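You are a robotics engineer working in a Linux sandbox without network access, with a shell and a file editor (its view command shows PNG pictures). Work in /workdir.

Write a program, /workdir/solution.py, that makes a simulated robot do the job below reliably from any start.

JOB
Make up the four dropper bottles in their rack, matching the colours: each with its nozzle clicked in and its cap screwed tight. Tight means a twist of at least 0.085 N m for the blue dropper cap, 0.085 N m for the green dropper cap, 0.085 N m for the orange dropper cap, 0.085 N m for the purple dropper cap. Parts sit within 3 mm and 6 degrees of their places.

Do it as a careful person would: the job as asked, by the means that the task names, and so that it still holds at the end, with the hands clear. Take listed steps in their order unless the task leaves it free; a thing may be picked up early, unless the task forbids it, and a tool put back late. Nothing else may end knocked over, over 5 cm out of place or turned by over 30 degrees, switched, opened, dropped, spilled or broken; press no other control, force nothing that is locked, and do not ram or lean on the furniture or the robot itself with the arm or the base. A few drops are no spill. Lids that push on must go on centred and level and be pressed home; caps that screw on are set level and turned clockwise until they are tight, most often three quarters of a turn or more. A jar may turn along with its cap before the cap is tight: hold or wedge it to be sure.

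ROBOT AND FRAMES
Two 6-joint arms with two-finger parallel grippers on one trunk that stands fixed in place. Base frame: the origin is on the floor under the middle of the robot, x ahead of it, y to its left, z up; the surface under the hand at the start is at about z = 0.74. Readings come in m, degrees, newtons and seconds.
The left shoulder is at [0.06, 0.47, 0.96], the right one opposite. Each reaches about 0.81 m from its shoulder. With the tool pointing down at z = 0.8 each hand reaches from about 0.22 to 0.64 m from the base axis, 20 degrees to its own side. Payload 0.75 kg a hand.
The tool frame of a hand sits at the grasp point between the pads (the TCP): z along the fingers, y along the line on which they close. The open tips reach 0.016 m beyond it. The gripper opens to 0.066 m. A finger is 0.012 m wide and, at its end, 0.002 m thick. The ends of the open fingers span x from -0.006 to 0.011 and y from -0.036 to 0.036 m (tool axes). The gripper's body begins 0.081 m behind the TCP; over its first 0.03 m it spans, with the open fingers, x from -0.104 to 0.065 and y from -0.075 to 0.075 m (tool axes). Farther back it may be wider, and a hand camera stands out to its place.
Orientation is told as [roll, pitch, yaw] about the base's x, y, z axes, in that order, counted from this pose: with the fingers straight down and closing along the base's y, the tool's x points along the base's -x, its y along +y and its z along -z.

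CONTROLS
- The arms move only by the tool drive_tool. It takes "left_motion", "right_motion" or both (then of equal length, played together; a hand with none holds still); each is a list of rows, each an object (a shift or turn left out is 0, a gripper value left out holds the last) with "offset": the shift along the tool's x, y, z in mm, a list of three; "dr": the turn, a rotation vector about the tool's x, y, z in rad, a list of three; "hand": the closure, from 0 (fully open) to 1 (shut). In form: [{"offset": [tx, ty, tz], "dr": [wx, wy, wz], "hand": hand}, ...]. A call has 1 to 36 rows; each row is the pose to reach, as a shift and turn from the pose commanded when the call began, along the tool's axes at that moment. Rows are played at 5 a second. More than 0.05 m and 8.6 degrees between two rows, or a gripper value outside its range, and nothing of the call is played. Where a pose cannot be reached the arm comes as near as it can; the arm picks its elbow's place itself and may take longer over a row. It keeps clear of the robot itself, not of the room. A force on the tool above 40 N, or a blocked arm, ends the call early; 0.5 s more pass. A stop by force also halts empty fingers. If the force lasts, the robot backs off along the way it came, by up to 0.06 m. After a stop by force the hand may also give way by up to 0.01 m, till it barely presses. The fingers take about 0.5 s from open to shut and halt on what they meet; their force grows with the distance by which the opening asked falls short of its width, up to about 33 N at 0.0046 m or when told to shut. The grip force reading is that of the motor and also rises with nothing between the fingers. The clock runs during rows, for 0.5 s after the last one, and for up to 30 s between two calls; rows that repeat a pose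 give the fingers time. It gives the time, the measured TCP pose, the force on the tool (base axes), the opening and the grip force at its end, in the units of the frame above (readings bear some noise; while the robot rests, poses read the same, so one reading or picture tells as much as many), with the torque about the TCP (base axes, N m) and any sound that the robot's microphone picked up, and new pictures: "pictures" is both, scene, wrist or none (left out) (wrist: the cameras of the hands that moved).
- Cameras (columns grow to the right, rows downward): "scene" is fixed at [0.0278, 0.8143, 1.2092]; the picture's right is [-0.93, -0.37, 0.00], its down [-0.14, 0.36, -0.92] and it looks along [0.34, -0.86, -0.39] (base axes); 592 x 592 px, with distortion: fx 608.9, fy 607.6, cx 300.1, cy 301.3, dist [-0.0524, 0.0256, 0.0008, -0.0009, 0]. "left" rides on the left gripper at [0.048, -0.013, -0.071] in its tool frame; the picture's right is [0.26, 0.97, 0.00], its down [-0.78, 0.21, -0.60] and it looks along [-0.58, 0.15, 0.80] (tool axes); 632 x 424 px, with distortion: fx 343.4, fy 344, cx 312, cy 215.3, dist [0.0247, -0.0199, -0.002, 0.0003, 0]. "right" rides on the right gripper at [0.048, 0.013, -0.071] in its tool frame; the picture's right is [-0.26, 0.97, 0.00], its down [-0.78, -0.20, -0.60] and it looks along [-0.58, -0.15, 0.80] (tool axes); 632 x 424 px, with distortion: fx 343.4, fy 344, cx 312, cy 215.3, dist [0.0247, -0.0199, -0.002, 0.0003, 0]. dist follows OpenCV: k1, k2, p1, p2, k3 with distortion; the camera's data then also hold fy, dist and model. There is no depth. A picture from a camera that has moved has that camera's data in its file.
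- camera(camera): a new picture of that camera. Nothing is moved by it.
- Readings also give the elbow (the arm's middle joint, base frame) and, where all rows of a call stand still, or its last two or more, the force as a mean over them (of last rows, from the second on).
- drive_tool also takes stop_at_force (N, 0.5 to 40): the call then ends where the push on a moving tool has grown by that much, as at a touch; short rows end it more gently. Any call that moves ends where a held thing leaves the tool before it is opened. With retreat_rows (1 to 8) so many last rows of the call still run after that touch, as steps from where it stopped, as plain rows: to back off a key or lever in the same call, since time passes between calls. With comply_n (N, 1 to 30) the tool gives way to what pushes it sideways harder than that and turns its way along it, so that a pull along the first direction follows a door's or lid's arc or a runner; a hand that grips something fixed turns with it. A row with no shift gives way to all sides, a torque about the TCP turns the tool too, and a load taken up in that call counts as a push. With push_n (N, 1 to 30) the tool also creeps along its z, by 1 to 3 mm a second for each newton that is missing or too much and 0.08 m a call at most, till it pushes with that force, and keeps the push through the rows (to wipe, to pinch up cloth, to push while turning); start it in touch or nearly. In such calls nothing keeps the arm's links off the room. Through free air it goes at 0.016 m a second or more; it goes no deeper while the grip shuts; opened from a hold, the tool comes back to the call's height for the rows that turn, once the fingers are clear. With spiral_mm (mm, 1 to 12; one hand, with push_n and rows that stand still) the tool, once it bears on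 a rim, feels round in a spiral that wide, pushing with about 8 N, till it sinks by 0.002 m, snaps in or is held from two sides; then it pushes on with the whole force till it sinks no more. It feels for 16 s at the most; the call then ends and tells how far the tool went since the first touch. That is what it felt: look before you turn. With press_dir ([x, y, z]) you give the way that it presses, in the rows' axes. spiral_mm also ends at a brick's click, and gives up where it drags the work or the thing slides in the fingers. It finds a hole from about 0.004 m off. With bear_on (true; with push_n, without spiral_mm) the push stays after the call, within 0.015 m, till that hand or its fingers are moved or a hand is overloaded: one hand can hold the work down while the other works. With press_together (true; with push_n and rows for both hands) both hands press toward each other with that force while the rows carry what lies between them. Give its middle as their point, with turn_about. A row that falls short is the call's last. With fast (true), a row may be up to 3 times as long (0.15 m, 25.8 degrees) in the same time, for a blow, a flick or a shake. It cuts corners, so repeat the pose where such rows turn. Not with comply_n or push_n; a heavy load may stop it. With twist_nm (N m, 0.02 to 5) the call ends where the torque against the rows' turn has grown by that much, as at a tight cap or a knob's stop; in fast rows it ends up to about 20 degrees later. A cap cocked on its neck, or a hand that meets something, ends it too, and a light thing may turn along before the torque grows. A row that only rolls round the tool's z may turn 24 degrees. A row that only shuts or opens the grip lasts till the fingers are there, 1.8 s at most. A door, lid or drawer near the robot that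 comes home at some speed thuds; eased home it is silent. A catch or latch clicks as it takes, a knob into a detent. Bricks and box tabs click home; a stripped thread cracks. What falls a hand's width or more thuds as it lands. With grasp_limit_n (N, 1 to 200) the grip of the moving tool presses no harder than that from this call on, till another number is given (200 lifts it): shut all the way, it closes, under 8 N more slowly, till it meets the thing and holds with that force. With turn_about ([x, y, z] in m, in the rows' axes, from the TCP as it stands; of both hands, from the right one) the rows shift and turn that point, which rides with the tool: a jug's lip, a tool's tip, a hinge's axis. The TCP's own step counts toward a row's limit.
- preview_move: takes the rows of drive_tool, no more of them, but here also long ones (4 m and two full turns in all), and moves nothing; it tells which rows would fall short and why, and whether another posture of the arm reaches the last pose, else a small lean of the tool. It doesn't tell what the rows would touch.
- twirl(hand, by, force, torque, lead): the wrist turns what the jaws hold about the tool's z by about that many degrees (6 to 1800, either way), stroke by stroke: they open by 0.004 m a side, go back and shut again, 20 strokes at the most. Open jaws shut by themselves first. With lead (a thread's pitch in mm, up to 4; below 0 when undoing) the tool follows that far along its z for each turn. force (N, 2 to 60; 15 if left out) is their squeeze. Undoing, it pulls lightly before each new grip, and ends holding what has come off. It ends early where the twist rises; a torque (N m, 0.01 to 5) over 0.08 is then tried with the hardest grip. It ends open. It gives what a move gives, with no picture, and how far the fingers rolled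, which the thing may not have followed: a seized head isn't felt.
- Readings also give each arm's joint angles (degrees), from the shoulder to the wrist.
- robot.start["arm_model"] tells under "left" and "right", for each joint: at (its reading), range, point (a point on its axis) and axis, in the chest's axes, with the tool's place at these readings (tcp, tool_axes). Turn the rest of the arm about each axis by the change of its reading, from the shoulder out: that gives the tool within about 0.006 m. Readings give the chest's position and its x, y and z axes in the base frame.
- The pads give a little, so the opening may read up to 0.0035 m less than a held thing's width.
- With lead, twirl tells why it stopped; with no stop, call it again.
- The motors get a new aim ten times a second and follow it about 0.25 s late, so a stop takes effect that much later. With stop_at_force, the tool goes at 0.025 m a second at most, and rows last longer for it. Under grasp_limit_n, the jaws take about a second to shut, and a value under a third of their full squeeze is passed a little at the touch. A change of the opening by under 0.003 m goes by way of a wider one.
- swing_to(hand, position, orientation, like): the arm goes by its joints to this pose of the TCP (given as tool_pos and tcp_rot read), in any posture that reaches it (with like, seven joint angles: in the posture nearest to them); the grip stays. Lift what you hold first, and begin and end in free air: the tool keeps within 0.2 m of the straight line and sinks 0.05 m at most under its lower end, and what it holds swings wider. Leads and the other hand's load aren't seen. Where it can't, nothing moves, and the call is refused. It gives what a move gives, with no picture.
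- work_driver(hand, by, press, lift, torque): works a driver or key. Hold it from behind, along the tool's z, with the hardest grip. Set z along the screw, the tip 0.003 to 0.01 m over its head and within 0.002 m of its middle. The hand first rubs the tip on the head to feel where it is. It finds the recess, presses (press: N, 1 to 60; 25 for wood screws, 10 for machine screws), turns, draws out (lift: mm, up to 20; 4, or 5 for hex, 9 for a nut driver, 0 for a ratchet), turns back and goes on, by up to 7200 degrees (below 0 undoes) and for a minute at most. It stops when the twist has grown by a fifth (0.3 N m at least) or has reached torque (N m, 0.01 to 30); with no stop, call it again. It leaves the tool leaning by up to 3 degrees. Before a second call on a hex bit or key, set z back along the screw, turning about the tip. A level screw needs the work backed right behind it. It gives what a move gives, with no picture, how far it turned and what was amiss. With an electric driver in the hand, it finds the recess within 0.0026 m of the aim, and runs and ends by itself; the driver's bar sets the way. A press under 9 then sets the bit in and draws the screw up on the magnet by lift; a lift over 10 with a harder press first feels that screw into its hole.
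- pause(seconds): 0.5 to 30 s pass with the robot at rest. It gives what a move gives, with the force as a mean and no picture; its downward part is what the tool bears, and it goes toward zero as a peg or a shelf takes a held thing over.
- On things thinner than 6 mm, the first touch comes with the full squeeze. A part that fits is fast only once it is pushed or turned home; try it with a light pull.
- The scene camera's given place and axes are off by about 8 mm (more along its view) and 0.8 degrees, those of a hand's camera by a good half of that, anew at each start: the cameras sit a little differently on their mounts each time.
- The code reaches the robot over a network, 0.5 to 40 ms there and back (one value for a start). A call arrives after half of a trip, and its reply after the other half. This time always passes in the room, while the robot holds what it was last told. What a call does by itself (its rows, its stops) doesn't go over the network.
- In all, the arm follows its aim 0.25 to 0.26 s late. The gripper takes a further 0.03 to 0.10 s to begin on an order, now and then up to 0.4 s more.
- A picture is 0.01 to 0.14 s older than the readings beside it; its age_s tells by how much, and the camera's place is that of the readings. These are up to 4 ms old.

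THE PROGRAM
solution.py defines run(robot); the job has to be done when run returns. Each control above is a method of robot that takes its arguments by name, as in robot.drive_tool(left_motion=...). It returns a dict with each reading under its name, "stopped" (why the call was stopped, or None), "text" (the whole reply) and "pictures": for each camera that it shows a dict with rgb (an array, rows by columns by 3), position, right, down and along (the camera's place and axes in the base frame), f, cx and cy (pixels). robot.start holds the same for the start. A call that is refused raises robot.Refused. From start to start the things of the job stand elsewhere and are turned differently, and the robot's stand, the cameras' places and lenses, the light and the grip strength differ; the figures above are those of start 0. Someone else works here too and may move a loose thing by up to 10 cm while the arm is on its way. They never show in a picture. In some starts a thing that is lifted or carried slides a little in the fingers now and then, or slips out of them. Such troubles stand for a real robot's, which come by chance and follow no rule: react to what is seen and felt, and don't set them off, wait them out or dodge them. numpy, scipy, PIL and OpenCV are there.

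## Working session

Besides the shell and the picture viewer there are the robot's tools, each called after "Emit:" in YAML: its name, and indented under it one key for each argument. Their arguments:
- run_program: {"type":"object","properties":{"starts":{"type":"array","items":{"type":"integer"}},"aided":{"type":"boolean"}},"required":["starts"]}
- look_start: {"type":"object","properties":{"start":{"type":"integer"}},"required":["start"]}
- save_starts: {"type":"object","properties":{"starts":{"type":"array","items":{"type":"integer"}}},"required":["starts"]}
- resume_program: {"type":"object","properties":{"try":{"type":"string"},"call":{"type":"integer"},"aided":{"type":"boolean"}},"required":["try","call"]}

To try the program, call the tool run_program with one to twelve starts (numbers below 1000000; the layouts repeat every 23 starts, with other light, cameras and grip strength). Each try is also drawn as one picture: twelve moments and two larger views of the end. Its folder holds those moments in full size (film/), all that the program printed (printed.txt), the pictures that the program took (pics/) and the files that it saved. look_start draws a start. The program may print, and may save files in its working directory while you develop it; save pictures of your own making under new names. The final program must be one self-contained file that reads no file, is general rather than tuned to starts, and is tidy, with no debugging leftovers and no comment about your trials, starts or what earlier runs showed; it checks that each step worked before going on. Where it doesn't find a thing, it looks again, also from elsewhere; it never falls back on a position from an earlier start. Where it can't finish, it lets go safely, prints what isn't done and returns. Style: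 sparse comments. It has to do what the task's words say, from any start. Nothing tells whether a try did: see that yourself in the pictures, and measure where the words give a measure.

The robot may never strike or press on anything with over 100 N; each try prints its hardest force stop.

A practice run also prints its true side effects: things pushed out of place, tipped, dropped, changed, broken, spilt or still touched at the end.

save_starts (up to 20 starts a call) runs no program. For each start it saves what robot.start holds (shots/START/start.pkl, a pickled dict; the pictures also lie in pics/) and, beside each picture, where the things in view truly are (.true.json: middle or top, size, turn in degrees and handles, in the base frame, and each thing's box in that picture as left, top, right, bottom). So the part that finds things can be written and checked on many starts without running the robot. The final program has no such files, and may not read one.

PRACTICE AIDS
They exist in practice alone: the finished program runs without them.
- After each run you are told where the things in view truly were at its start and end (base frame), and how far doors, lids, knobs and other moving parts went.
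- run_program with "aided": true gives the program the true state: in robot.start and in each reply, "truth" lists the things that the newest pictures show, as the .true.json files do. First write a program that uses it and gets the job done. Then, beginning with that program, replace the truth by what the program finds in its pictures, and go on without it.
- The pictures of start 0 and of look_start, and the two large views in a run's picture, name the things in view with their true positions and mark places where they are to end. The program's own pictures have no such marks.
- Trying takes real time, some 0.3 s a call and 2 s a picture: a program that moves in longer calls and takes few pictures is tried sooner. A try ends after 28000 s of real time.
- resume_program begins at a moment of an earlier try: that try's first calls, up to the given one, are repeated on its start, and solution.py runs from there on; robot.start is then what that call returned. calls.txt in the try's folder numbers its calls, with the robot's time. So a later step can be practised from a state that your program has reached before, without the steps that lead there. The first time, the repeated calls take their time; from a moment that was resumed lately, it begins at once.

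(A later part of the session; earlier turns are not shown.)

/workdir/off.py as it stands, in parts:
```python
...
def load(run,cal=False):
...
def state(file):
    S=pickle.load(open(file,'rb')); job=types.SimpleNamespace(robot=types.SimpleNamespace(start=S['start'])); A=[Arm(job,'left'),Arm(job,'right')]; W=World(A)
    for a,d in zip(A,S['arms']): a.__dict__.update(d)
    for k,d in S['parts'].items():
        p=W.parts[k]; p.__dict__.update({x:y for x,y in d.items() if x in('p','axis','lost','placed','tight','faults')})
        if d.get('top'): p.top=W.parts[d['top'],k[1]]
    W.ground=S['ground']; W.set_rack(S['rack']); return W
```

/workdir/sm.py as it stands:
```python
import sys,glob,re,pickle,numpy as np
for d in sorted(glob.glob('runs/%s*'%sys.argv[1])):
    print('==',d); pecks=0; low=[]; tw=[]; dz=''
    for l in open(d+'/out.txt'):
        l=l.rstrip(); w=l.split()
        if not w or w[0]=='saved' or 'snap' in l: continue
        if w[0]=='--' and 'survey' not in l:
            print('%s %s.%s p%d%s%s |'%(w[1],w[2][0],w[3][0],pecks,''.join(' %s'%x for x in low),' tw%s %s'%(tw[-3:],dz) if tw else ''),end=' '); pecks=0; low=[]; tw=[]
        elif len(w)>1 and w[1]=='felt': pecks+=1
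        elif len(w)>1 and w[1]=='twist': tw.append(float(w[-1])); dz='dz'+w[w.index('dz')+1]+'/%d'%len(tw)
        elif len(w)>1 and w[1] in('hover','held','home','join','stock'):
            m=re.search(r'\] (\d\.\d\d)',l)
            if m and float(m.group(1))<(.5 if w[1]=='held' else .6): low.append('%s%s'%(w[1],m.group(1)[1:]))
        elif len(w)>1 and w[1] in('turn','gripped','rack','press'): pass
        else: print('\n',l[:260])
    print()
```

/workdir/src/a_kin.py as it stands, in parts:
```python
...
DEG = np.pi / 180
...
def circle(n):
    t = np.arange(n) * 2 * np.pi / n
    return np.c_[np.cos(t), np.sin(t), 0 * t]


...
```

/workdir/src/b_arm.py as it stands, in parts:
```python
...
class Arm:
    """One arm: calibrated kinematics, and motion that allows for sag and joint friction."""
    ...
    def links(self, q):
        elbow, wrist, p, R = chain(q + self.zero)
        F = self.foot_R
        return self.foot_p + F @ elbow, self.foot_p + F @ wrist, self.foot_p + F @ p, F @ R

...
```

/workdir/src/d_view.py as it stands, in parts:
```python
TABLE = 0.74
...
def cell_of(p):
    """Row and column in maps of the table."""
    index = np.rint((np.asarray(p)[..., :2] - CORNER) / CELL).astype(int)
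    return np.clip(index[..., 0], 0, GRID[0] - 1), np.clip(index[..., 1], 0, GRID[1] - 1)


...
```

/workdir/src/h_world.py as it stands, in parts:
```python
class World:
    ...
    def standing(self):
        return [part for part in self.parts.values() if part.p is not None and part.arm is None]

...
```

```bash
cd /workdir && python sm.py 033 | cut -c1-220; cat lg.py cl.py ims.py pic.py off.py
```

```text
== runs/033_start0

 -- 114 survey rms 0.21 lost [] err [('green cap', array([-2.4, -7. ,  0. ]))] odd []
145 p.b p1 | 179 o.b p1 | 218 g.b p1 | 246 b.b p1 | 281 g.n p1 | 313 o.n p1 | 345 p.n p1 | 380 b.n p1 home.55 | 408 b.c p0 | 462 b.c p1 | 553 g.c p3 | 632 o.c p2 | 722 p.c p4 held.49 | 
 820 FAULT the rack is not where it was @ sight_rack < approach < insert < seat_bottle < fetch
859 o.b p0 tw[0.18, 0.19, 0.18] dz41/15 | 
 875 FAULT the rack is not where it was @ sight_rack < approach < insert < seat_bottle < fetch
916 o.b p0 | 
    !! 935 swing_to Refusal('a move was refused: it found no way there; nothing moved')

    !! 936 swing_to Refusal('a move was refused: it found no way there; nothing moved')

    !! 937 swing_to Refusal('a move was refused: it found no way there; nothing moved')

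 939 FAULT the right arm stopped: out of reach @ send < follow < glide < glide < glide
986 g.b p0 | 
    !! 1003 swing_to Refusal('a move was refused: it found no way there; nothing moved')

    !! 1004 swing_to Refusal('a move was refused: it found no way there; nothing moved')

    !! 1005 swing_to Refusal('a move was refused: it found no way there; nothing moved')

 1007 FAULT the right arm stopped: out of reach @ send < follow < glide < glide < glide
1049 g.b p0 | 
 1069 FAULT no clear way for the left arm @ route < travel < hover < join_in < tighten
1109 p.b p0 | 
 Traceback (most recent call last):

   File "solution.py", line 1845, in run

     J.work(); P('UNDONE',J.undone())

     ~~~~~~^^

   File "solution.py", line 1757, in work

     self.finish()

     ~~~~~~~~~~~^^

   File "solution.py", line 1761, in finish

     self.attempt(steps[0])

     ~~~~~~~~~~~~^^^^^^^^^^

   File "solution.py", line 1819, in attempt

     if sum(p.faults for p in s.world.parts.values())>=MAXF: raise Fault('dev stop')

                                                             ^^^^^^^^^^^^^^^^^^^^^^^

 <run_path>.Fault: dev stop

 calls 1109 pics 114 clock 0 real 2044 cpu 30

== runs/033_start17

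 -- 112 survey rms 0.19 lost [] err [('blue cap', array([-6.5, -3. ,  0. ]))] odd [('blue cap', array([ 0., -0., -1.]))]
136 b.n p0 | 169 g.c p0 | 218 p.b p2 | 263 o.b p2 | 321 g.b p3 | 370 b.b p2 | 405 g.n p1 | 
    !! 419 swing_to Refusal('a move was refused: it found no way there; nothing moved')

 424 FAULT no room to put down the orange nozzle @ viewpoint < bring < approach < insert < seat_nozzle
460 o.n p0 | 496 o.n p1 | 526 p.n p1 | 569 b.n p1 | 608 b.c p0 | 644 b.c p0 | 703 b.c p1 | 727 o.c p0 | 811 o.c p2 | 881 p.c p1 | 945 g.c p1 | 1070 p.b p1 tw[0.23, 0.19, 0.3] dz41/21 | 1185 o.b p2 tw[0.23, 0.25, 0.17] dz
 UNDONE []

 calls 1387 pics 118 clock 0 real 2573 cpu 36

== runs/033_start21

 -- 114 survey rms 0.24 lost [] err [('blue nozzle', array([7.4, 0.7, 0.7])), ('green nozzle', array([7.2, 0.1, 0. ])), ('orange nozzle', array([7.8, 0.6, 0. ])), ('purple nozzle', array([ 7.3, -0.7,  0. ])), ('blue cap'
137 p.b p0 | 178 o.b p1 | 213 g.b p1 | 248 b.b p1 | 284 p.b p1 | 313 b.n p0 | 353 b.n p0 | 382 g.n p1 | 417 o.n p1 | 424 b.n p0 | 457 b.n p1 | 495 p.n p1 | 523 b.c p0 | 583 b.c p1 | 655 g.c p2 | 661 o.c p0 hover.00 | 
    !! 664 swing_to Refusal('a move was refused: it found no way there; nothing moved')

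    !! 665 swing_to Refusal('a move was refused: it found no way there; nothing moved')

    !! 666 swing_to Refusal('a move was refused: it found no way there; nothing moved')
741 o.c p1 | 794 p.c p1 held.46 | 
 881 FAULT the rack is not where it was @ sight_rack < approach < insert < seat_bottle < fetch
925 g.b p0 tw[0.2, 0.2, 0.25] dz40/15 | 
 940 FAULT the rack is not where it was @ sight_rack < approach < insert < seat_bottle < fetch
976 g.b p0 | 1068 o.b p1 tw[0.15, 0.25, 0.18] dz41/10 | 1170 b.b p1 tw[0.19, 0.25, 0.3] dz40/12 | 
    !! 1193 swing_to Refusal('a move was refused: it found no way there; nothing moved')

    !! 1194 swing_to Refusal('a move was refused: it found no way there; nothing moved')

    !! 1195 swing_to Refusal('a move was refused: it found no way there; nothing moved')

 1197 FAULT the left arm stopped: out of reach @ send < follow < glide < glide < glide
1244 p.b p0 | 
    !! 1261 swing_to Refusal('a move was refused: it found no way there; nothing moved')

    !! 1262 swing_to Refusal('a move was refused: it found no way there; nothing moved')

    !! 1263 swing_to Refusal('a move was refused: it found no way there; nothing moved')

 1265 FAULT the left arm stopped: out of reach @ send < follow < glide < glide < glide
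1309 p.b p0 | 
 1326 FAULT the rack is not where it was @ sight_rack < approach < insert < seat_bottle < fetch
1360 g.b p0 | 
 Traceback (most recent call last):

   File "solution.py", line 1845, in run

     J.work(); P('UNDONE',J.undone())

     ~~~~~~^^

   File "solution.py", line 1757, in work

     self.finish()

     ~~~~~~~~~~~^^

   File "solution.py", line 1761, in finish

     self.attempt(steps[0])

     ~~~~~~~~~~~~^^^^^^^^^^

   File "solution.py", line 1819, in attempt

     if sum(p.faults for p in s.world.parts.values())>=MAXF: raise Fault('dev stop')

                                                             ^^^^^^^^^^^^^^^^^^^^^^^

 <run_path>.Fault: dev stop

 calls 1360 pics 140 clock 0 real 2454 cpu 41

== runs/033_start8

 -- 116 survey rms 0.21 lost [] err [] odd [('green nozzle', array([ 1. , -0.2, -0.2]))]
151 p.b p1 | 184 o.b p1 | 221 g.b p1 | 249 b.b p1 | 279 b.n p0 | 312 b.n p1 | 
    ! 323 drive_tool stopped in row 2 (right hand): the force on the tool passed its limit at 41 N (the readings are from after the stop); the commanded pose is now the measured one None

 323 FAULT the right arm stopped: stopped in row 2 (right hand): the force on the tool passed its limit at 41 N (the readings are from after the stop); the commanded pose is now the measured one @ send < settle < close_o
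343 g.n p0 | 
 360 FAULT the green nozzle is not in the fingers @ check_grip < close_on < pick < fetch < attempt
379 g.n p0 | 413 o.n p1 | 444 p.n p1 | 468 b.c p0 | 543 b.c p3 | 570 o.c p0 | 649 o.c p2 | 734 p.c p1 held.48 | 
 823 FAULT the rack is not where it was @ sight_rack < approach < insert < seat_bottle < fetch
862 p.b p0 tw[0.18, 0.21, 0.27] dz41/14 | 
 879 FAULT the rack is not where it was @ sight_rack < approach < insert < seat_bottle < fetch
920 p.b p0 | 1016 o.b p1 tw[0.21, 0.27, 0.22] dz41/12 | 
    !! 1036 swing_to Refusal('a move was refused: it found no way there; nothing moved')

    !! 1037 swing_to Refusal('a move was refused: it found no way there; nothing moved')

    !! 1038 swing_to Refusal('a move was refused: it found no way there; nothing moved')

 1040 FAULT the right arm stopped: out of reach @ send < follow < glide < glide < glide
1085 b.b p0 | 
 Traceback (most recent call last):

   File "solution.py", line 1845, in run

     J.work(); P('UNDONE',J.undone())

     ~~~~~~^^

   File "solution.py", line 1757, in work

     self.finish()

     ~~~~~~~~~~~^^

   File "solution.py", line 1761, in finish

     self.attempt(steps[0])

     ~~~~~~~~~~~~^^^^^^^^^^

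   File "solution.py", line 1819, in attempt

     if sum(p.faults for p in s.world.parts.values())>=MAXF: raise Fault('dev stop')

                                                             ^^^^^^^^^^^^^^^^^^^^^^^

 <run_path>.Fault: dev stop

 calls 1085 pics 113 clock 0 real 1821 cpu 37

import sys,glob
d=glob.glob('runs/%s'%sys.argv[1])[0]
for rng in sys.argv[2:]:
    a,b=map(int,rng.split('-'))
    for l in open(d+'/out.txt'):
        w=[x for x in l.split() if x.isdigit()]
        if w and a<=int(w[0])<=b and not l.startswith('saved') and ' turn ' not in l: print(l.rstrip()[:150])
    print('..')
from off import *
import sys
np.set_printoptions(precision=1,suppress=True,linewidth=200)
D=pickle.load(open(glob.glob('runs/%s/data.pkl'%sys.argv[1])[0],'rb')); n0=int(sys.argv[2]) if '-' not in sys.argv[2] else 0
for rng in [a for a in sys.argv[2:] if '-' in a]:
    a,b=map(int,rng.split('-'))
    for n in range(a,b+1):
        what,kw,r,pre,q=D['log'][n-1-n0]
        if what in('pause','camera'): continue
        name=kw.get('hand') or ('left' if 'left_motion' in kw else 'right'); i=name=='right'
        tq=pre[i][3]
        print(n,what[:5],name[0],np.array(r[name+'_tool_pos'])*1e3,'q',q[i]/DEG,'tgt-q',(tq-q[i])/DEG,'F',np.array(r[name+'_contact_force']).round(),'w %.1f'%(r[name+'_grip_width']*1e3))
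    print()
import sys,pickle,glob
from mont import mont
ims=[]
for a in sys.argv[1:]:
    r,*k=a.split(':'); I=pickle.load(open(glob.glob('runs/%s*/ims.pkl'%r)[0],'rb'))
    ims+=I[int(k[0] or 0):int(k[1]) if len(k)>1 and k[1] else None] if k else I
mont(ims,'v/m.png',min(6,len(ims)))
import sys,pickle,glob,cv2
from mont import mont
ims=[]
for a in sys.argv[1:]:
    r,k=a.split(':'); D=pickle.load(open(glob.glob('runs/%s*/data.pkl'%r)[0],'rb'))
    for n in k.split(','): ims.append((D['pics'][int(n)] if int(n)<0 else next(p for p in D['pics'] if p[0]==int(n)))[2]['rgb'][...,::-1].copy())
mont(ims,'v/m.png',min(3 if len(ims)>4 else 2,len(ims)),0.8 if len(ims)>4 else 1)
import types,pickle,glob; DBG=0
exec(''.join(open(f).read() for f in sorted(glob.glob('/workdir/src/*.py'))))
np.set_printoptions(precision=2,suppress=True,linewidth=170)
st=pickle.load(open('/workdir/shots/4/start.pkl','rb'))
job=types.SimpleNamespace(robot=types.SimpleNamespace(start=st)); L,Rr=Arm(job,'left'),Arm(job,'right')
def load(run,cal=False):
    D=pickle.load(open(run+'/data.pkl','rb')); job=types.SimpleNamespace(robot=types.SimpleNamespace(start=D['start']))
    A=[Arm(job,'left'),Arm(job,'right')]; V=[]
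    for n,name,pic,q,w,T,err in D['pics']:
        a=A[name=='right']; a.q,a.width=q,w
        if cal: a.set_errors(err)
        v=View(a,pic); v.n=n; v.T=T; v.rgb=cv2.undistort(pic['rgb'],v.K,np.asarray(pic['dist'],float)); V.append(v)
    D['n0']=D['pics'][0][0]-1-next(i for i,l in enumerate(D['log']) if l[0]=='camera')
    return D,A,V
def overlay(v,part,p,axis,size=300,half=None):
    c=v.project(p); half=half or (part.height*0.75+0.004)*v.K[0,0]/((p-v.eye)@v.axes[:,2]); k=size/2/half
    im=cv2.warpAffine(v.rgb[...,::-1].copy(),np.array([[k,0,size/2-k*c[0]],[0,k,size/2-k*c[1]]]),(size,size),flags=cv2.INTER_CUBIC)
    for col,pts,uv,n in part.outline(v,p,axis):
        s=v.sees(pts,0.0004,part); o=v.edges(col,uv,n,2)
        for u,nn,ss,oo in zip(uv,n,s,o):
            cv2.circle(im,tuple(int(x) for x in ((u-c)*k+size/2)*4),4,(0,255,255) if ss and abs(oo)<1 else (0,0,255) if ss else (255,255,0),-1,cv2.LINE_AA,2)
    return im
def state(file):
    S=pickle.load(open(file,'rb')); job=types.SimpleNamespace(robot=types.SimpleNamespace(start=S['start'])); A=[Arm(job,'left'),Arm(job,'right')]; W=World(A)
    for a,d in zip(A,S['arms']): a.__dict__.update(d)
    for k,d in S['parts'].items():
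        p=W.parts[k]; p.__dict__.update({x:y for x,y in d.items() if x in('p','axis','lost','placed','tight','faults')})
        if d.get('top'): p.top=W.parts[d['top'],k[1]]
    W.ground=S['ground']; W.set_rack(S['rack']); return W
```

```bash
cd /workdir && python lg.py 033_start0 722-880 916-940 1049-1070 | grep -v twist; python cl.py 033_start0 925-939 1058-1069
```

```text
722 home purple bottle [435.8 -71.9 781. ] 0.74 err [-2.2 -4.9  1. ] t0 y-121
-- 722 purple cap clock 0 real 1316
726 hover orange bottle [436.8 -16.6 781.9] 0.68 err [-2.2 -5.6  1.9] t0 y-43
731 gripped orange bottle  0.0  r loc [10.8 -0.  44.2] lean 18/0 w 20.8 F 0
737 held orange bottle [ 380.8 -101.1  847.4] 0.71 err [-3.2 -5.1  1.4] t1 y-60 r loc [10.6 -0.6 44.7] lean 19/1 w 20.8 F 1
748 join orange bottle [382.  -99.1 844.8] 0.89 err [-2.  -4.1 -1.2] t1 y-60 r loc [ 9.5 -0.3 47.7] lean 18/1 w 20.8 F 1
759 gripped orange bottle  0.0  l loc [ 1.2 -0.   4.7] lean 90/-0 w 28.4 F 0
766 join orange bottle [ 382.8 -100.2  848.2] 0.85 err [-2.2 -5.2  2.2] t1 y-60 l loc [-1.  -1.3  5.9] lean 90/0 w 28.4 F -0
799 join orange bottle [ 381.5 -100.2  849.2] 0.72 err [-2.5 -5.2  0.2] t1 y-62 l loc [ 0.4 -1.2  4.8] lean 89/0 w 28.4 F -2
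805 gripped orange bottle  0.0  r loc [ 8.9 -0.  44.3] lean 17/-0 w 21.1 F -0
820 held orange bottle [420.   -7.  818.1] 0.74 err [-1.  -5.   0.1] t1 y-45 r loc [ 8.9  0.3 44.1] lean 17/-0 w 21.1 F -0
820 FAULT the rack is not where it was @ sight_rack < approach < insert < seat_bottle < fetch
824 held orange bottle [419.6  -7.  870.3] 0.75 err [-1.4 -5.   0.3] t1 y-45 r loc [ 9.  0. 44.] lean 17/-0 w 21.1 F -6
827 held orange bottle [341.2  10.8 801.4] 0.75 err [-1.8 -5.2  0.4] t1 y-53 r loc [ 9.  -0.  43.8] lean 17/-0 w 21.1 F -3
859 stock blue bottle [439.5 100.3 780.1] 0.87 err [-0.5 -4.7  0.1] t0 y98
859 stock green bottle [438.1  42.1 780.2] 0.78 err [-0.9 -4.9  0.2] t0 y25
859 stock purple bottle [436.3 -72.1 780.3] 0.81 err [-1.7 -5.1  0.3] t0 y-121
-- 859 orange bottle clock 0 real 1601
865 hover orange bottle [359.6  -1.2 774.4] 0.83 err [-1.4 -4.2  0.4] t0 y-54
871 gripped orange bottle  0.0  r loc [13.5 -0.  43.2] lean 19/0 w 21.0 F 1
875 held orange bottle [420.7  -7.6 817.3] 0.71 err [-1.3 -5.6  0.3] t0 y-47 r loc [13.3 -0.3 43.5] lean 19/0 w 20.9 F -0
875 FAULT the rack is not where it was @ sight_rack < approach < insert < seat_bottle < fetch
879 held orange bottle [420.6  -7.3 868.6] 0.72 err [-1.4 -5.3  0.6] t0 y-47 r loc [13.4 -0.2 43.4] lean 19/0 w 20.9 F -5
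..
916 stock blue bottle [439.8 100.4 780. ] 0.87 err [-0.2 -4.6  0. ] t0 y98
916 stock green bottle [438.4  42.2 780.1] 0.79 err [-0.6 -4.8  0.1] t0 y25
916 stock purple bottle [436.4 -72.  780.5] 0.80 err [-1.6 -5.   0.5] t0 y-121
-- 916 orange bottle clock 0 real 1697
921 hover green bottle [438.1  42.  782.1] 0.72 err [-0.9 -5.   2.1] t0 y25
925 gripped green bottle  0.0  l loc [ 8.8  0.  44.8] lean 12/-0 w 20.7 F 0
931 held green bottle [319.7  41.1 848.8] 0.75 err [-0.3 -3.9  0.8] t1 y15 l loc [ 8.6  0.3 45.5] lean 14/-1 w 20.7 F 3
   !! 935 swing_to Refusal('a move was refused: it found no way there; nothing moved')
   !! 936 swing_to Refusal('a move was refused: it found no way there; nothing moved')
   !! 937 swing_to Refusal('a move was refused: it found no way there; nothing moved')
939 FAULT the right arm stopped: out of reach @ send < follow < glide < glide < glide
..
1049 stock blue bottle [439.5 100.3 780.2] 0.87 err [-0.5 -4.7  0.2] t0 y98
1049 stock purple bottle [436.4 -72.1 780.6] 0.80 err [-1.6 -5.1  0.6] t0 y-121
-- 1049 green bottle clock 0 real 1947
1056 hover purple bottle [435.8 -72.7 781.5] 0.87 err [-2.2 -5.7  1.5] t0 y-121
1064 gripped purple bottle  0.0  r loc [ 5.1  0.  46.7] lean 6/-0 w 20.9 F -0
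1068 held purple bottle [ 318.8 -101.   878.6] 0.66 err [-2.2 -4.   1.6] t2 y-113 r loc [ 4.4  0.9 46. ] lean 7/-2 w 20.9 F -2
1069 FAULT no clear way for the left arm @ route < travel < hover < join_in < tighten
..
925 drive l [437.1  45.1 827.6] q [-49.3  43.9  67.9   3.1  57.1  -1.1] tgt-q [ 0.  -0.1  0.3  0.3  0.   0. ] F [-6.  7.  0.] w 20.7
926 drive l [437.   46.2 877.1] q [-49.3  40.2  64.8   3.2  64.   -1.1] tgt-q [ 0.  -0.1  0.2  0.2  0.   0.1] F [ 2. -3. -7.] w 20.7
927 swing l [441.5  41.6 948.2] q [-49.3  33.2  64.6   3.2  64.   -1.2] tgt-q [-0.   0.1  0.1 -0.1  0.   0. ] F [ 6. -6. -3.] w 20.7
928 swing l [321.   40.9 955.9] q [-59.8  18.3  87.4   3.3  56.   -0.9] tgt-q [ 0.2 -0.1  0.   0.   0.  -0. ] F [  7. -12.  -0.] w 20.7
929 swing l [319.1  45.3 895.4] q [-59.7  25.1  87.6   3.1  55.9  -0.7] tgt-q [ 0.   0.1 -0.2  0.1  0.1 -0.2] F [-2.  4.  2.] w 20.7
932 drive r [ 285.6 -530.9 1083.8] q [-15.  -25.4 110.3  -0.1  92.3  -0.3] tgt-q [ 0.   0.4 -0.3  0.1 -0.3  0.3] F [ 2. -0.  1.] w 48.1
933 swing r [ 437.3 -375.5 1004. ] q [  9.9  -8.7 114.9  10.8  48.4  -1.1] tgt-q [ 0.  -0.  -0.1  0.  -0.1  0.1] F [ 1. -1.  5.] w 48.1
934 swing r [ 457.6 -186.2  934.6] q [ 34.9   7.9 119.4  20.7   4.5  -0.5] tgt-q [ 0.  -0.  -0.   1.1 -0.1 -1.2] F [ 2. -1.  4.] w 48.1
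935 swing r [374.1 -65.8 876.5] q [ 59.9  24.6 123.9  32.7 -39.6  -2.4] tgt-q [ 0.  -0.1  0.  -0.1  0.1  0. ] F [2. 1. 4.] w 48.1
936 swing r [310.  -42.7 859.2] q [ 72.3  33.  126.2  38.  -61.7  -2.8] tgt-q [ 0.1 -0.1  0.1  0.1  0.1 -0. ] F [2. 2. 3.] w 48.1
937 swing r [274.  -39.8 855. ] q [ 78.6  37.1 127.3  40.9 -72.4  -2.7] tgt-q [ 0.   0.   0.  -0.1 -0.2 -0.2] F [1. 2. 4.] w 48.1
938 swing r [274.3 -40.3 855.7] q [ 78.6  37.1 127.3  40.9 -72.6  -2.7] tgt-q [ 0.   0.  -0.1 -0.1  0.2 -0. ] F [-0. -3.  1.] w 48.1
939 drive r [268.1 -39.1 856.3] q [ 79.6  37.8 127.4  41.2 -74.5  -2.8] tgt-q [ 5.3  3.4  1.1  2.4 -9.  -0.3] F [1. 1. 4.] w 48.1

1058 drive r [433.8 -66.9 841.5] q [46.6 41.6 68.9  1.7 62.3  2.9] tgt-q [-0.1 -0.1 -0.2  0.   0.3  0. ] F [5. 4. 0.] w 38.0
1059 drive r [434.5 -67.3 843.1] q [46.6 41.6 68.6  1.6 62.7  2.9] tgt-q [-0.  -0.1  0.1  0.1 -0.1  0. ] F [ 0.  1. -6.] w 38.0
1060 drive r [435.7 -65.2 831.4] q [46.6 42.8 68.8  1.7 61.   3. ] tgt-q [-0.  -0.1  0.1  0.   0.2 -0.1] F [1. 2. 4.] w 38.0
1061 drive r [435.1 -65.7 827.7] q [46.6 43.1 69.   1.7 60.7  3. ] tgt-q [-0.  -0.1 -0.1  0.   0.2 -0.1] F [-2. -1.  3.] w 38.0
1062 drive r [434.8 -66.6 829. ] q [46.5 42.9 69.   1.8 61.1  2.9] tgt-q [ 0.   0.  -0.1 -0.  -0.1  0. ] F [ 4.  4. -7.] w 38.0
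1063 drive r [435.7 -66.1 829.7] q [46.5 42.9 69.   1.8 60.9  2.7] tgt-q [ 0.   0.1 -0.1 -0.   0.1  0.2] F [-3. -4. -2.] w 38.0
1064 drive r [437.4 -66.2 831.1] q [46.4 42.9 68.6  1.6 61.1  3.1] tgt-q [ 0.1 -0.   0.4  0.2 -0.2 -0.4] F [-6. -5. -0.] w 20.9
1065 drive r [437.2 -67.5 879.5] q [46.4 39.4 65.3  1.4 68.   3.2] tgt-q [ 0.1 -0.2  0.3  0.3 -0.2 -0.5] F [ 1.  1. -7.] w 20.9
1066 swing r [319.2 -94.6 928.1] q [54.8 17.7 92.1  1.6 62.7  3. ] tgt-q [-0.   0.1 -0.2  0.2  0.2 -0.2] F [ 8. 10. -0.] w 20.9
1069 drive l [ 288.2  532.6 1087.6] q [ 15.  -25.3 109.5   0.4  92.2  -0.2] tgt-q [ 0.   0.3  0.5 -0.4 -0.2  0.2] F [2. 1. 1.] w 47.7
```

```bash
cd /workdir && python pic.py 033_start0:820,875 033_start21:881,1326 033_start8:823,879
```

```text
(no output)
```

View /workdir/v/m.png

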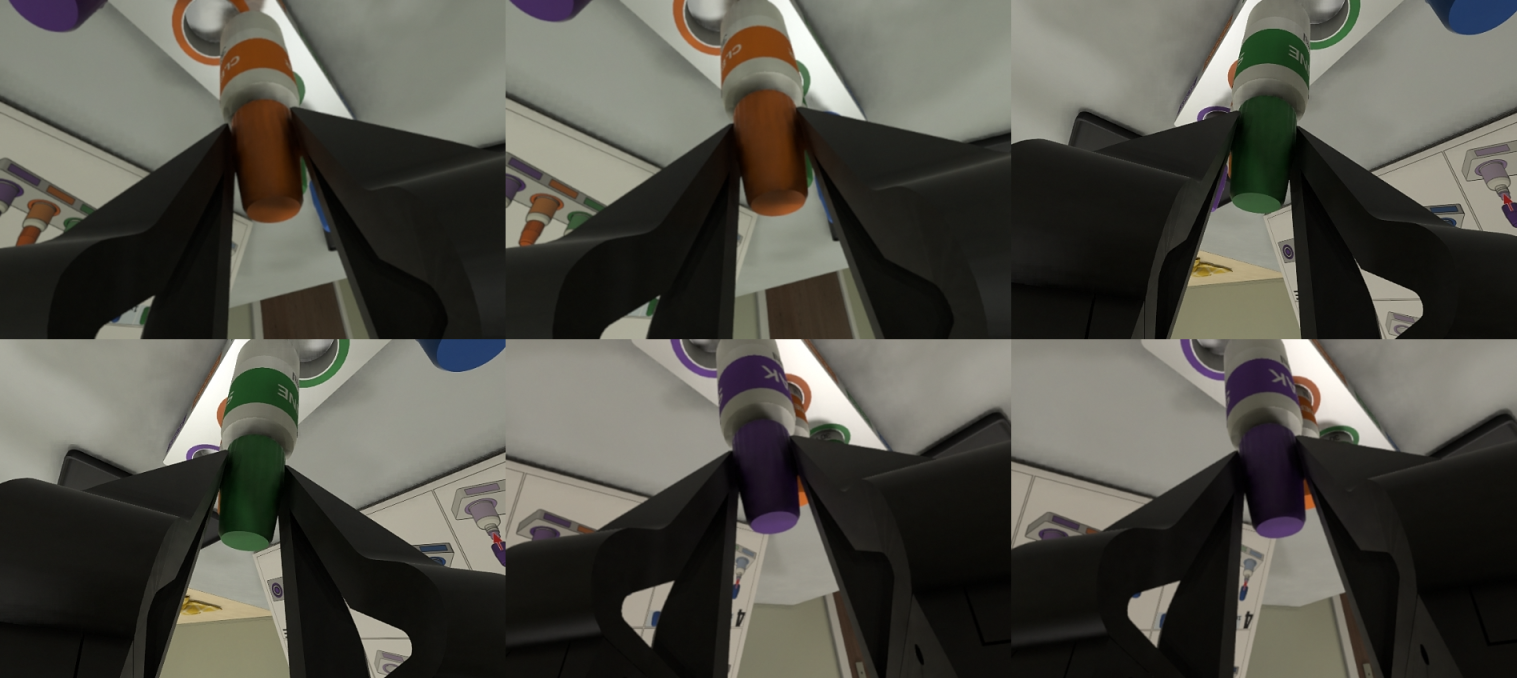

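```bash
cd /workdir && cat > t43.py <<'E'
from off import *
import sys
np.set_printoptions(precision=0,suppress=True,linewidth=200)
acc=[]
for run in sorted(glob.glob('runs/03[13]*/data.pkl')):
    D=pickle.load(open(run,'rb')); job=types.SimpleNamespace(robot=types.SimpleNamespace(start=D['start'])); A=[Arm(job,'left'),Arm(job,'right')]
    for n,(what,kw,r,pre,q) in enumerate(D['log']):
        if what in('swing_to','drive_tool'):
            name=kw.get('hand') or ('left' if 'left_motion' in kw else 'right'); i=int(name=='right')
            e,w,p,R=A[i].links(q[i]); acc.append((run[5:17],n+1,name,e,w,p,q[i],'out of reach'))
def near(a): return np.hypot(a[4][0],a[4][1])
for a in sorted(acc,key=near)[:25]: print(a[0],a[1],a[2],'elbow',a[3]*1e3,'wrist',a[4]*1e3,'tcp',a[5]*1e3,a[6]/DEG)
E
python t43.py; grep -h -B0 -A0 -i "out of reach\|fall short" runs/033_start0/calls.txt | head -5; python cl.py 033_start17 416-424; python cl.py 033_start21 660-668;  python lg.py 033_start17 405-425
```

```text
031_start17/ 540 right elbow [  52. -300. 1214.] wrist [  40.  -20. 1107.] tcp [161.   3. 950.] [  93.   22.   88.  -41.   68. -159.]
033_start0/d 1103 left elbow [  99.  274. 1191.] wrist [ 155.   -5. 1096.] tcp [298.  -7. 956.] [-79.  30.  79.  48.  69. 165.]
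033_start0/d 910 left elbow [  99.  274. 1192.] wrist [ 156.   -5. 1097.] tcp [298.  -6. 957.] [-79.  30.  79.  48.  69. 165.]
031_start0/d 461 left elbow [ 100.  274. 1192.] wrist [ 156.   -5. 1098.] tcp [298.  -6. 957.] [-79.  30.  79.  48.  69. 165.]
033_start0/d 980 left elbow [ 100.  274. 1192.] wrist [ 157.   -5. 1098.] tcp [299.  -7. 957.] [-78.  30.  79.  48.  69. 165.]
031_start0/d 489 left elbow [ 100.  275. 1192.] wrist [ 157.   -4. 1098.] tcp [299.  -6. 957.] [-78.  29.  79.  48.  69. 165.]
033_start0/d 1043 left elbow [ 100.  275. 1192.] wrist [ 157.   -4. 1098.] tcp [299.  -6. 957.] [-78.  29.  79.  48.  69. 165.]
033_start0/d 853 left elbow [ 100.  274. 1191.] wrist [ 157.   -5. 1098.] tcp [299.  -7. 958.] [-78.  30.  78.  48.  69. 166.]
031_start0/d 573 left elbow [ 100.  274. 1191.] wrist [ 157.   -6. 1098.] tcp [299.  -7. 957.] [-78.  30.  78.  48.  69. 165.]
031_start0/d 424 left elbow [ 100.  275. 1192.] wrist [ 158.   -4. 1098.] tcp [299.  -6. 957.] [-78.  29.  79.  48.  69. 165.]
031_start0/d 317 left elbow [ 100.  274. 1192.] wrist [ 158.   -5. 1098.] tcp [299.  -7. 957.] [-78.  30.  79.  48.  68. 165.]
031_start17/ 543 right elbow [  75. -387. 1254.] wrist [ 124. -122. 1120.] tcp [198. -55. 948.] [ 80.   5. 112. -27.  42. -18.]
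031_start21/ 56 right elbow [ 106. -283. 1198.] wrist [ 175.   -8. 1099.] tcp [308. -16. 950.] [  76.   28.   81.  -45.   69. -164.]
033_start8/d 60 right elbow [ 109. -246. 1162.] wrist [ 172.   37. 1085.] tcp [304.  46. 936.] [ 78.  37.  68. -44.  68. -12.]
033_start21/ 58 right elbow [ 107. -283. 1197.] wrist [ 176.   -9. 1098.] tcp [309. -17. 950.] [  76.   28.   81.  -45.   69. -164.]
031_start21/ 94 left elbow [ 114.  244. 1159.] wrist [ 183.  -43. 1108.] tcp [317. -51. 960.] [-76.  38.  61.  42.  72. 126.]
033_start21/ 1350 right elbow [ 114. -264. 1179.] wrist [ 188.   16. 1101.] tcp [321.   3. 952.] [  75.   33.   72.  -44.   72. -167.]
033_start21/ 915 right elbow [ 114. -264. 1180.] wrist [ 188.   15. 1101.] tcp [320.   4. 951.] [  75.   33.   72.  -43.   72. -167.]
033_start21/ 966 right elbow [ 114. -264. 1179.] wrist [ 188.   16. 1100.] tcp [321.   3. 952.] [  75.   33.   72.  -44.   73. -167.]
033_start21/ 1234 right elbow [ 114. -264. 1179.] wrist [ 189.   16. 1101.] tcp [321.   4. 952.] [  75.   33.   72.  -43.   73. -167.]
033_start21/ 96 left elbow [ 115.  244. 1158.] wrist [ 184.  -44. 1109.] tcp [317. -51. 960.] [-76.  38.  61.  42.  72. 126.]
031_start21/ 823 right elbow [ 114. -264. 1180.] wrist [ 189.   16. 1102.] tcp [321.   3. 952.] [  75.   33.   72.  -43.   73. -167.]
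031_start21/ 160 right elbow [ 114. -264. 1180.] wrist [ 189.   16. 1102.] tcp [320.   4. 952.] [  75.   33.   72.  -43.   72. -168.]
031_start21/ 142 right elbow [ 115. -264. 1179.] wrist [ 189.   16. 1101.] tcp [321.   4. 952.] [  75.   33.   72.  -43.   72. -167.]
031_start21/ 178 right elbow [ 115. -264. 1180.] wrist [ 189.   15. 1101.] tcp [321.   3. 952.] [  75.   33.   72.  -43.   72. -167.]
416 drive r [ 336.5 -228.6  769.9] q [ 48.6  21.5 140.7  42.3 -20.8 -17.8] tgt-q [ 0.2  0.   0.1 -0.3 -0.1  0.4] F [-4. -2.  6.] w 23.0
417 drive r [ 335.6 -227.4  769.5] q [ 48.6  21.5 140.7  41.5 -20.5 -17.4] tgt-q [ 0.2  0.   0.2  0.5 -0.5 -0. ] F [-1.  0.  0.] w 23.0
418 drive r [ 334.6 -227.5  768.9] q [ 48.6  21.5 140.7  41.5 -20.2 -17.2] tgt-q [-0.   0.  -0.  -0.  -0.3 -0.2] F [-2. -2. -0.] w 9.8
419 drive r [ 333.3 -226.3  818.7] q [ 48.5  10.2 140.8  72.7 -13.2 -50. ] tgt-q [-0.   0.   0.1  0.9 -0.3 -0.7] F [-0.  2. -6.] w 9.8
420 swing r [ 378.3 -114.   839.7] q [ 48.5  19.6 120.6  63.5  -1.  -45.1] tgt-q [-0.2 -0.   0.1 -7.7  0.   7.7] F [-5. -4.  4.] w 9.8
421 swing r [414.3 -36.2 854.5] q [ 48.2  28.8 100.8  39.1  11.3 -25. ] tgt-q [-0.1  0.1 -0.1 -0.3 -0.1  0.1] F [-7. -6.  3.] w 9.8
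422 swing r [497.7  29.9 863.5] q [47.8 47.6 60.6  5.5 35.8 -0.3] tgt-q [-0.  -0.1  0.1 -0.5 -0.2  0.4] F [-11. -12.   0.] w 9.8

662 drive r [ 355.5 -376.1  806.5] q [  14.    18.6  119.8    7.    54.  -158. ] tgt-q [-0.1 -0.   0.1  0.1  0.   0.2] F [-2.  0. -1.] w 65.4
663 swing r [ 369.9 -378.5  874.1] q [  13.1   11.8  113.4    5.8   67.1 -156.9] tgt-q [-0.1 -0.1  0.   0.2  0.2 -0.3] F [-1.  1. -7.] w 65.4
664 swing r [ 215.5 -353.5  948.8] q [ 54.3 -20.  135.  -17.4  77.7 -98.4] tgt-q [ 0.2  0.1 -0.1  0.   0.2  0. ] F [ 6.  6. -0.] w 65.4
665 swing r [ 184.1 -380.1  965. ] q [ 74.9 -35.4 145.5 -29.1  83.2 -69.1] tgt-q [ 0.2 -0.3  0.1  0.1  0.  -0. ] F [3. 6. 1.] w 65.4
666 swing r [ 180.3 -392.1  968.8] q [ 85.4 -43.5 150.9 -34.8  86.1 -54.5] tgt-q [ 0.   0.   0.1 -0.1 -0.1  0. ] F [1. 6. 2.] w 65.4
667 swing r [ 180.3 -392.4  968.7] q [ 85.5 -43.6 150.9 -34.9  86.1 -54.4] tgt-q [-0.1  0.  -0.1  0.1 -0.1 -0.1] F [-0.  1. -2.] w 65.4
668 drive r [ 183.5 -399.8  968.7] q [ 95.8 -51.4 156.4 -40.7  88.9 -39.8] tgt-q [ 0.1 -0.2 -0.   0.  -0.2 -0.1] F [2. 6. 3.] w 65.4

405 home green bottle [496.8  92.  781.4] 0.92 err [-5.2 -3.   1.4] t0 y-1
-- 405 green nozzle clock 0 real 530
413 hover orange nozzle [ 327.9 -216.7  752. ] 0.92 err [-5.1 -4.7 -0. ] t0 y-69
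418 gripped orange nozzle  0.0  r loc [ 3.2 -0.  15.5] lean 35/0 w 9.8 F -0
   !! 419 swing_to Refusal('a move was refused: it found no way there; nothing moved')
424 held orange nozzle [494.4  35.3 842.6] 0.72 err [-2.6 -1.7 -1.4] t34 y-39 r loc [ 2.7 -0.4 17.2] lean 4/-0 w 9.8 F 2
424 FAULT no room to put down the orange nozzle @ viewpoint < bring < approach < insert < seat_nozzle
..
```

```bash
cd /workdir && python lg.py 033_start8 312-380; python cl.py 033_start8 313-326 344-361; python lg.py 033_start21 284-460;  python ims.py 033_start8:0:0 2>/dev/null; python pic.py 033_start8:319,349 
```

```text
312 home blue bottle [486.9 175.4 782. ] 0.90 err [-1.1  1.4  2. ] t0 y172
-- 312 blue nozzle clock 0 real 399
318 hover green nozzle [ 415.4 -304.1  750.7] 0.90 err [0.4 2.9 0.7] t101 y123
   ! 323 drive_tool stopped in row 2 (right hand): the force on the tool passed its limit at 41 N (the readings are from after the stop); the commande
323 FAULT the right arm stopped: stopped in row 2 (right hand): the force on the tool passed its limit at 41 N (the readings are from after the stop);
343 stock blue bottle [487.7 176.  779.5] 0.82 err [-0.3  2.  -0.5] t0 y172
343 stock green bottle [476.9 119.4 779.9] 0.84 err [-0.1  1.4 -0.1] t0 y-112
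343 stock orange bottle [466.2  62.4 779.8] 0.80 err [-0.8  1.4 -0.2] t0 y46
343 stock purple bottle [456.9   4.6 779.9] 0.61 err [-0.1  1.6 -0.1] t0 y-122
-- 343 green nozzle clock 0 real 443
349 hover green nozzle [ 416.4 -301.4  750.8] 0.91 err [ 0.4  2.6 -0.2] t101 y142
360 FAULT the green nozzle is not in the fingers @ check_grip < close_on < pick < fetch < attempt
379 stock blue bottle [487.7 176.1 779.5] 0.82 err [-0.3  2.1 -0.5] t0 y172
379 stock green bottle [476.9 119.6 779.8] 0.81 err [-0.1  1.6 -0.2] t0 y-112
379 stock orange bottle [466.4  62.5 779.7] 0.79 err [-0.6  1.5 -0.3] t0 y46
379 stock purple bottle [457.    4.7 779.8] 0.61 err [-0.   1.7 -0.2] t0 y-122
-- 379 green nozzle clock 0 real 494
..
313 swing l [ 442.7  403.7 1012.3] q [-9.3  1.5 97.7 -1.1 73.6 -0.3] tgt-q [ 0.  -0.1  0.2 -0.4 -0.1  0.1] F [11. -2.  1.] w 23.1
314 swing l [ 289.   531.2 1084.4] q [ 14.8 -24.9 109.8   0.2  92.1   0. ] tgt-q [ 0.2 -0.1  0.2 -0.2 -0.1 -0. ] F [8. 0. 4.] w 23.1
315 swing r [ 406.5 -442.1  970.2] q [  2.6   2.6 104.4   3.5  76.7  13.9] tgt-q [ 0.1  0.1 -0.  -0.3  0.1  0. ] F [-9. -0. -2.] w 23.0
316 swing r [ 430.  -309.5  803.3] q [20.6 30.5 98.5  6.6 60.8 27.5] tgt-q [-0.1  0.3 -0.3 -0.2  0.5  0.1] F [-8. -3.  3.] w 23.0
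319 drive r [ 422.1 -308.   771.5] q [ 21.2  34.  100.    6.8  56.7  25.7] tgt-q [ 0.1 -0.1 -0.1 -0.3  0.2  0. ] F [2. 0. 4.] w 23.0
320 drive r [ 422.1 -307.8  767.5] q [ 21.3  34.3 100.4   6.9  55.7  25.5] tgt-q [ 0.2  0.8  0.2 -0.2 -0.7  0. ] F [ 2. -0. 20.] w 23.3
321 drive r [ 422.2 -307.7  767.5] q [ 21.3  34.3 100.5   6.9  55.5  25.7] tgt-q [ 0.2  1.1  0.1 -0.1 -0.8 -0.2] F [ 1. -1. 22.] w 23.7
322 drive r [ 422.6 -307.5  767.4] q [ 21.2  34.3 100.4   7.   55.4  25.8] tgt-q [ 0.3  1.   0.2 -0.2 -0.7 -0.3] F [-14.  -7.  34.] w 24.0
323 drive r [ 423.  -306.   767.6] q [ 21.3  34.3 100.4   7.4  55.3  25.9] tgt-q [ 0.3  1.   0.3 -0.6 -0.6 -0.4] F [1. 2. 4.] w 26.9
324 swing r [ 423.  -306.5  767.7] q [ 21.3  34.3 100.3   7.2  55.4  26.2] tgt-q [-0.  -0.   0.   0.2 -0.1 -0.3] F [3. 1. 1.] w 24.5
325 drive r [ 423.1 -306.1  767.8] q [ 21.3  34.3 100.3   7.3  55.4  26.4] tgt-q [-0.  -0.   0.1  0.1 -0.1 -0.5] F [2. 0. 0.] w 23.5
326 drive r [ 431.  -308.4  811. ] q [20.6 29.9 97.9  6.8 62.2 26.3] tgt-q [-0.   0.1 -0.3 -0.1  0.2  0.2] F [-1.  1. -7.] w 23.2

344 swing l [ 399.7  382.5 1011.4] q [-13.2 -14.5 117.9  -2.6  54.1 -73.9] tgt-q [ 0.2  0.1 -0.  -0.1 -0.1  0.1] F [ 1. -0. -8.] w 66.0
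345 swing l [ 288.3  531.  1083.9] q [ 14.8 -25.1 110.1   0.2  91.9  -0.4] tgt-q [ 0.2  0.1 -0.1 -0.2  0.1  0.4] F [ 1. -1. -6.] w 66.0
346 swing r [ 426.2 -445.4  986.8] q [-0.4 14.9 86.6  7.9 96.9 10.6] tgt-q [-0.   0.2 -0.1 -0.   0.1 -0.2] F [-11.  -0.  -3.] w 23.2
347 swing r [ 454.  -314.2  792.6] q [ 14.4  55.5  62.6  15.8 101.9  20.8] tgt-q [-0.1  0.1 -0.1 -0.1 -0.   0.1] F [-15.  -4.   4.] w 23.2
350 drive r [ 434.9 -308.9  768.1] q [15.1 54.2 70.5 16.8 94.3 21. ] tgt-q [ 0.  -0.1 -0.  -0.1  0.3 -0.2] F [17.  4. -7.] w 23.2
351 drive r [ 428.7 -308.5  764.7] q [15.4 53.6 72.6 16.9 92.7 20.7] tgt-q [ 0.2  0.4  0.2  0.1 -0.3 -0.3] F [16.  3. -4.] w 23.2
352 drive r [ 428.6 -308.4  764.6] q [15.4 53.5 72.8 16.9 92.5 20.7] tgt-q [ 0.3  0.4  0.4  0.1 -0.5 -0.3] F [14.  2. -2.] w 23.4
353 drive r [ 428.3 -308.3  764.3] q [15.1 53.4 73.1 17.5 92.3 20.6] tgt-q [ 0.5  0.5  0.2 -0.5 -0.3 -0.2] F [12.  1. 14.] w 23.4
354 drive r [ 428.1 -308.2  764.2] q [15.3 53.3 73.2 17.3 92.2 20.8] tgt-q [ 0.4  0.6  0.  -0.3 -0.1 -0.4] F [14. -0. 18.] w 23.4
355 drive r [ 426.1 -307.2  764. ] q [15.3 53.8 72.8 17.7 93.1 21. ] tgt-q [ 0.4  0.1  0.4 -0.7 -1.  -0.6] F [-1. -6. 21.] w 23.7
356 drive r [ 425.9 -306.9  763.9] q [15.2 54.  72.7 18.  93.2 21. ] tgt-q [ 0.5 -0.   0.5 -1.  -1.2 -0.6] F [-4. -6. 25.] w 23.8
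357 drive r [ 425.9 -306.8  763.8] q [15.2 54.  72.6 18.1 93.4 21. ] tgt-q [ 0.5 -0.1  0.6 -1.  -1.3 -0.6] F [ 3. -4. 31.] w 23.6
358 drive r [ 425.9 -306.7  763.6] q [15.1 54.  72.7 18.2 93.3 21.1] tgt-q [ 0.5 -0.1  0.6 -1.1 -1.2 -0.7] F [-7. -6. 37.] w 23.8
359 drive r [ 425.7 -306.8  763.9] q [15.1 54.  72.7 18.2 93.3 21.5] tgt-q [ 0.   0.  -0.  -0.1 -0.1 -0.3] F [ 2.  1. 10.] w 23.5
360 drive r [ 427.  -307.3  764. ] q [15.1 54.1 72.4 18.1 93.4 21.1] tgt-q [ 0.1 -0.   0.2  0.1 -0.1  0. ] F [ 0.  1. -1.] w 0.0
361 drive r [ 427.1 -307.3  764. ] q [15.1 54.1 72.4 18.1 93.4 21.1] tgt-q [ 0. -0.  0.  0. -0. -0.] F [-4. -0. -0.] w 0.0

284 home purple bottle [ 478.3 -115.4  781.8] 0.88 err [5.3 1.6 1.8] t0 y168
-- 284 purple bottle clock 0 real 377
289 hover blue nozzle [ 556.4 -388.2  751.1] 0.86 err [7.4 1.8 1.1] t101 y-74
300 gripped blue nozzle  0.0  r loc [ 0.3  0.  11.3] lean -90/-0 w 10.0 F 0
304 held blue nozzle [ 410.9 -293.2  777.6] 0.82 err [7.9 0.8 0.6] t101 y-179 r loc [-1.8  1.6  9.5] lean -90/-0 w 10.0 F -6
-- 313 blue nozzle clock 329 real 420
317 hover blue nozzle [ 418.5 -278.1  750.7] 0.92 err [ 6.5  1.9 -0.3] t101 y-106
329 gripped blue nozzle  0.0  r loc [ 2.7 -0.  12.9] lean 59/0 w 12.9 F 1
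337 held blue nozzle [298.7  37.6 774.9] 0.80 err [ 4.7  1.6 -0.1] t12 y12 r loc [ 3.   0.1 12. ] lean 59/-6 w 12.9 F 4
-- 353 blue nozzle clock 372 real 470
360 hover green nozzle [ 330.9 -142.5  751.9] 0.92 err [ 6.9  0.5 -0.1] t0 y177
364 gripped green nozzle  0.0  r loc [ 2.   0.  16.4] lean 24/-0 w 9.4 F 1
369 held green nozzle [481.2 -13.  846.4] 0.57 err [ 6.2  2.  -0.6] t1 y26 r loc [ 2.1  0.3 15.3] lean 24/0 w 9.4 F 3
369 home green bottle [465.4  -0.5 781.3] 0.81 err [5.4 0.5 1.3] t0 y-34
373 felt green nozzle [464.9  -1.3 825.1] 4.7 err [6.9 2.7 0.1] t1 y26 rel [-2. -2.] bt1 F 6
   ! 377 drive_tool None snap
377 press 16 green nozzle [464.1  -1.4 819.1] -1.2 err [7.1 2.6 0.1] t1 y26 rel [-1. -1.] bt3 F 14
382 home green bottle [464.7  -0.8 781.4] 0.71 err [4.7 1.2 1.4] t0 y-33
-- 382 green nozzle clock 0 real 511
386 hover orange nozzle [ 486.4 -174.1  752.1] 0.92 err [6.4 1.9 0.1] t0 y177
390 gripped orange nozzle  0.0  r loc [ 1.5 -0.  16.1] lean 12/0 w 10.1 F 1
395 held orange nozzle [477.6 -48.6 844.2] 0.71 err [5.6 2.4 0.2] t0 y172 r loc [ 2.1  0.  15.6] lean 12/1 w 10.1 F -0
395 home orange bottle [470.  -57.7 783.1] 0.87 err [4.  1.3 3.1] t0 y-148
408 felt orange nozzle [468.7 -57.9 825.2] 3.2 err [6.7 3.1 0.2] t1 y172 rel [-3. -2.] bt1 F 5
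   ! 412 drive_tool None snap
412 press 16 orange nozzle [470.1 -58.1 818.6] -3.5 err [ 6.1  2.9 -0.4] t1 y172 rel [ 0. -1.] bt2 F 15
417 home orange bottle [471.  -58.  780.9] 0.90 err [6.  1.  0.9] t0 y-148
-- 417 orange nozzle clock 0 real 560
424 hover blue nozzle [319.9  39.8 752.1] 0.92 err [ 6.9 -0.2  0.1] t0 y12
-- 424 blue nozzle clock 0 real 567
427 hover blue nozzle [319.9  39.8 751.9] 0.92 err [ 6.9 -0.2 -0.1] t0 y12
431 gripped blue nozzle  0.0  l loc [ 1.7  0.  16. ] lean 12/-0 w 9.5 F -1
436 held blue nozzle [468.9  48.1 845.6] 0.69 err [ 6.9  1.1 -0.4] t0 y25 l loc [ 1.9 -0.5 15.8] lean 12/-0 w 9.5 F 4
436 home blue bottle [459.4  56.8 781.3] 0.92 err [6.4 0.8 1.3] t0 y32
449 felt blue nozzle [459.7  57.1 823.9] 3.6 err [ 6.7  1.1 -0.1] t0 y25 rel [0. 0.] bt0 F 8
   ! 452 drive_tool None snap
452 press 16 blue nozzle [458.7  59.3 817.4] -2.9 err [ 6.7  1.3 -1.6] t1 y27 rel [0. 1.] bt2 F 11
457 home blue bottle [459.   57.6 781. ] 0.91 err [6.  1.6 1. ] t0 y33
-- 457 blue nozzle clock 0 real 623
..Traceback (most recent call last):
  File "/workdir/pic.py", line 6, in <module>
    for n in k.split(','): ims.append((D['pics'][int(n)] if int(n)<0 else next(p for p in D['pics'] if p[0]==int(n)))[2]['rgb'][...,::-1].copy())
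                                                                          ~~~~^^^^^^^^^^^^^^^^^^^^^^^^^^^^^^^^^^^^^^
StopIteration
```

```bash
cd /workdir && python pic.py 033_start8:318,349 && cat > t44.py <<'E'
from off import *
W=state('runs/033_start8/n312.pkl')
h=W.heights; im=np.clip((h-TABLE)/0.03*255,0,255).astype(np.uint8); im=cv2.cvtColor(im,cv2.COLOR_GRAY2BGR)
S=pickle.load(open('runs/033_start8/n312.pkl','rb'))
print({k:(v['centre'],v.get('size')) for k,v in S['T'].items() if 'tray' in k})
for p in W.standing():
    r,c=cell_of(p.p); cv2.circle(im,(int(c),int(r)),3,(0,0,255),-1)
cv2.imwrite('v/h.png',cv2.resize(im[::-1,::-1],None,fx=2,fy=2,interpolation=cv2.INTER_NEAREST))
E
python t44.py; python - <<'E'
import json
for t in json.load(open('/workdir/shots/8/pics/000_scene.true.json')) if 0 else []: print(t)
E
ls shots/8 shots/8/pics
```

```text
{'job tray': ([0.475, -0.223, 0.748], [0.2, 0.21, 0.016])}
shots/8:
pics
start.pkl

shots/8/pics:
000_left.json
000_left.png
000_left.true.json
000_right.json
000_right.png
000_right.true.json
000_scene.json
000_scene.png
000_scene.true.json
```

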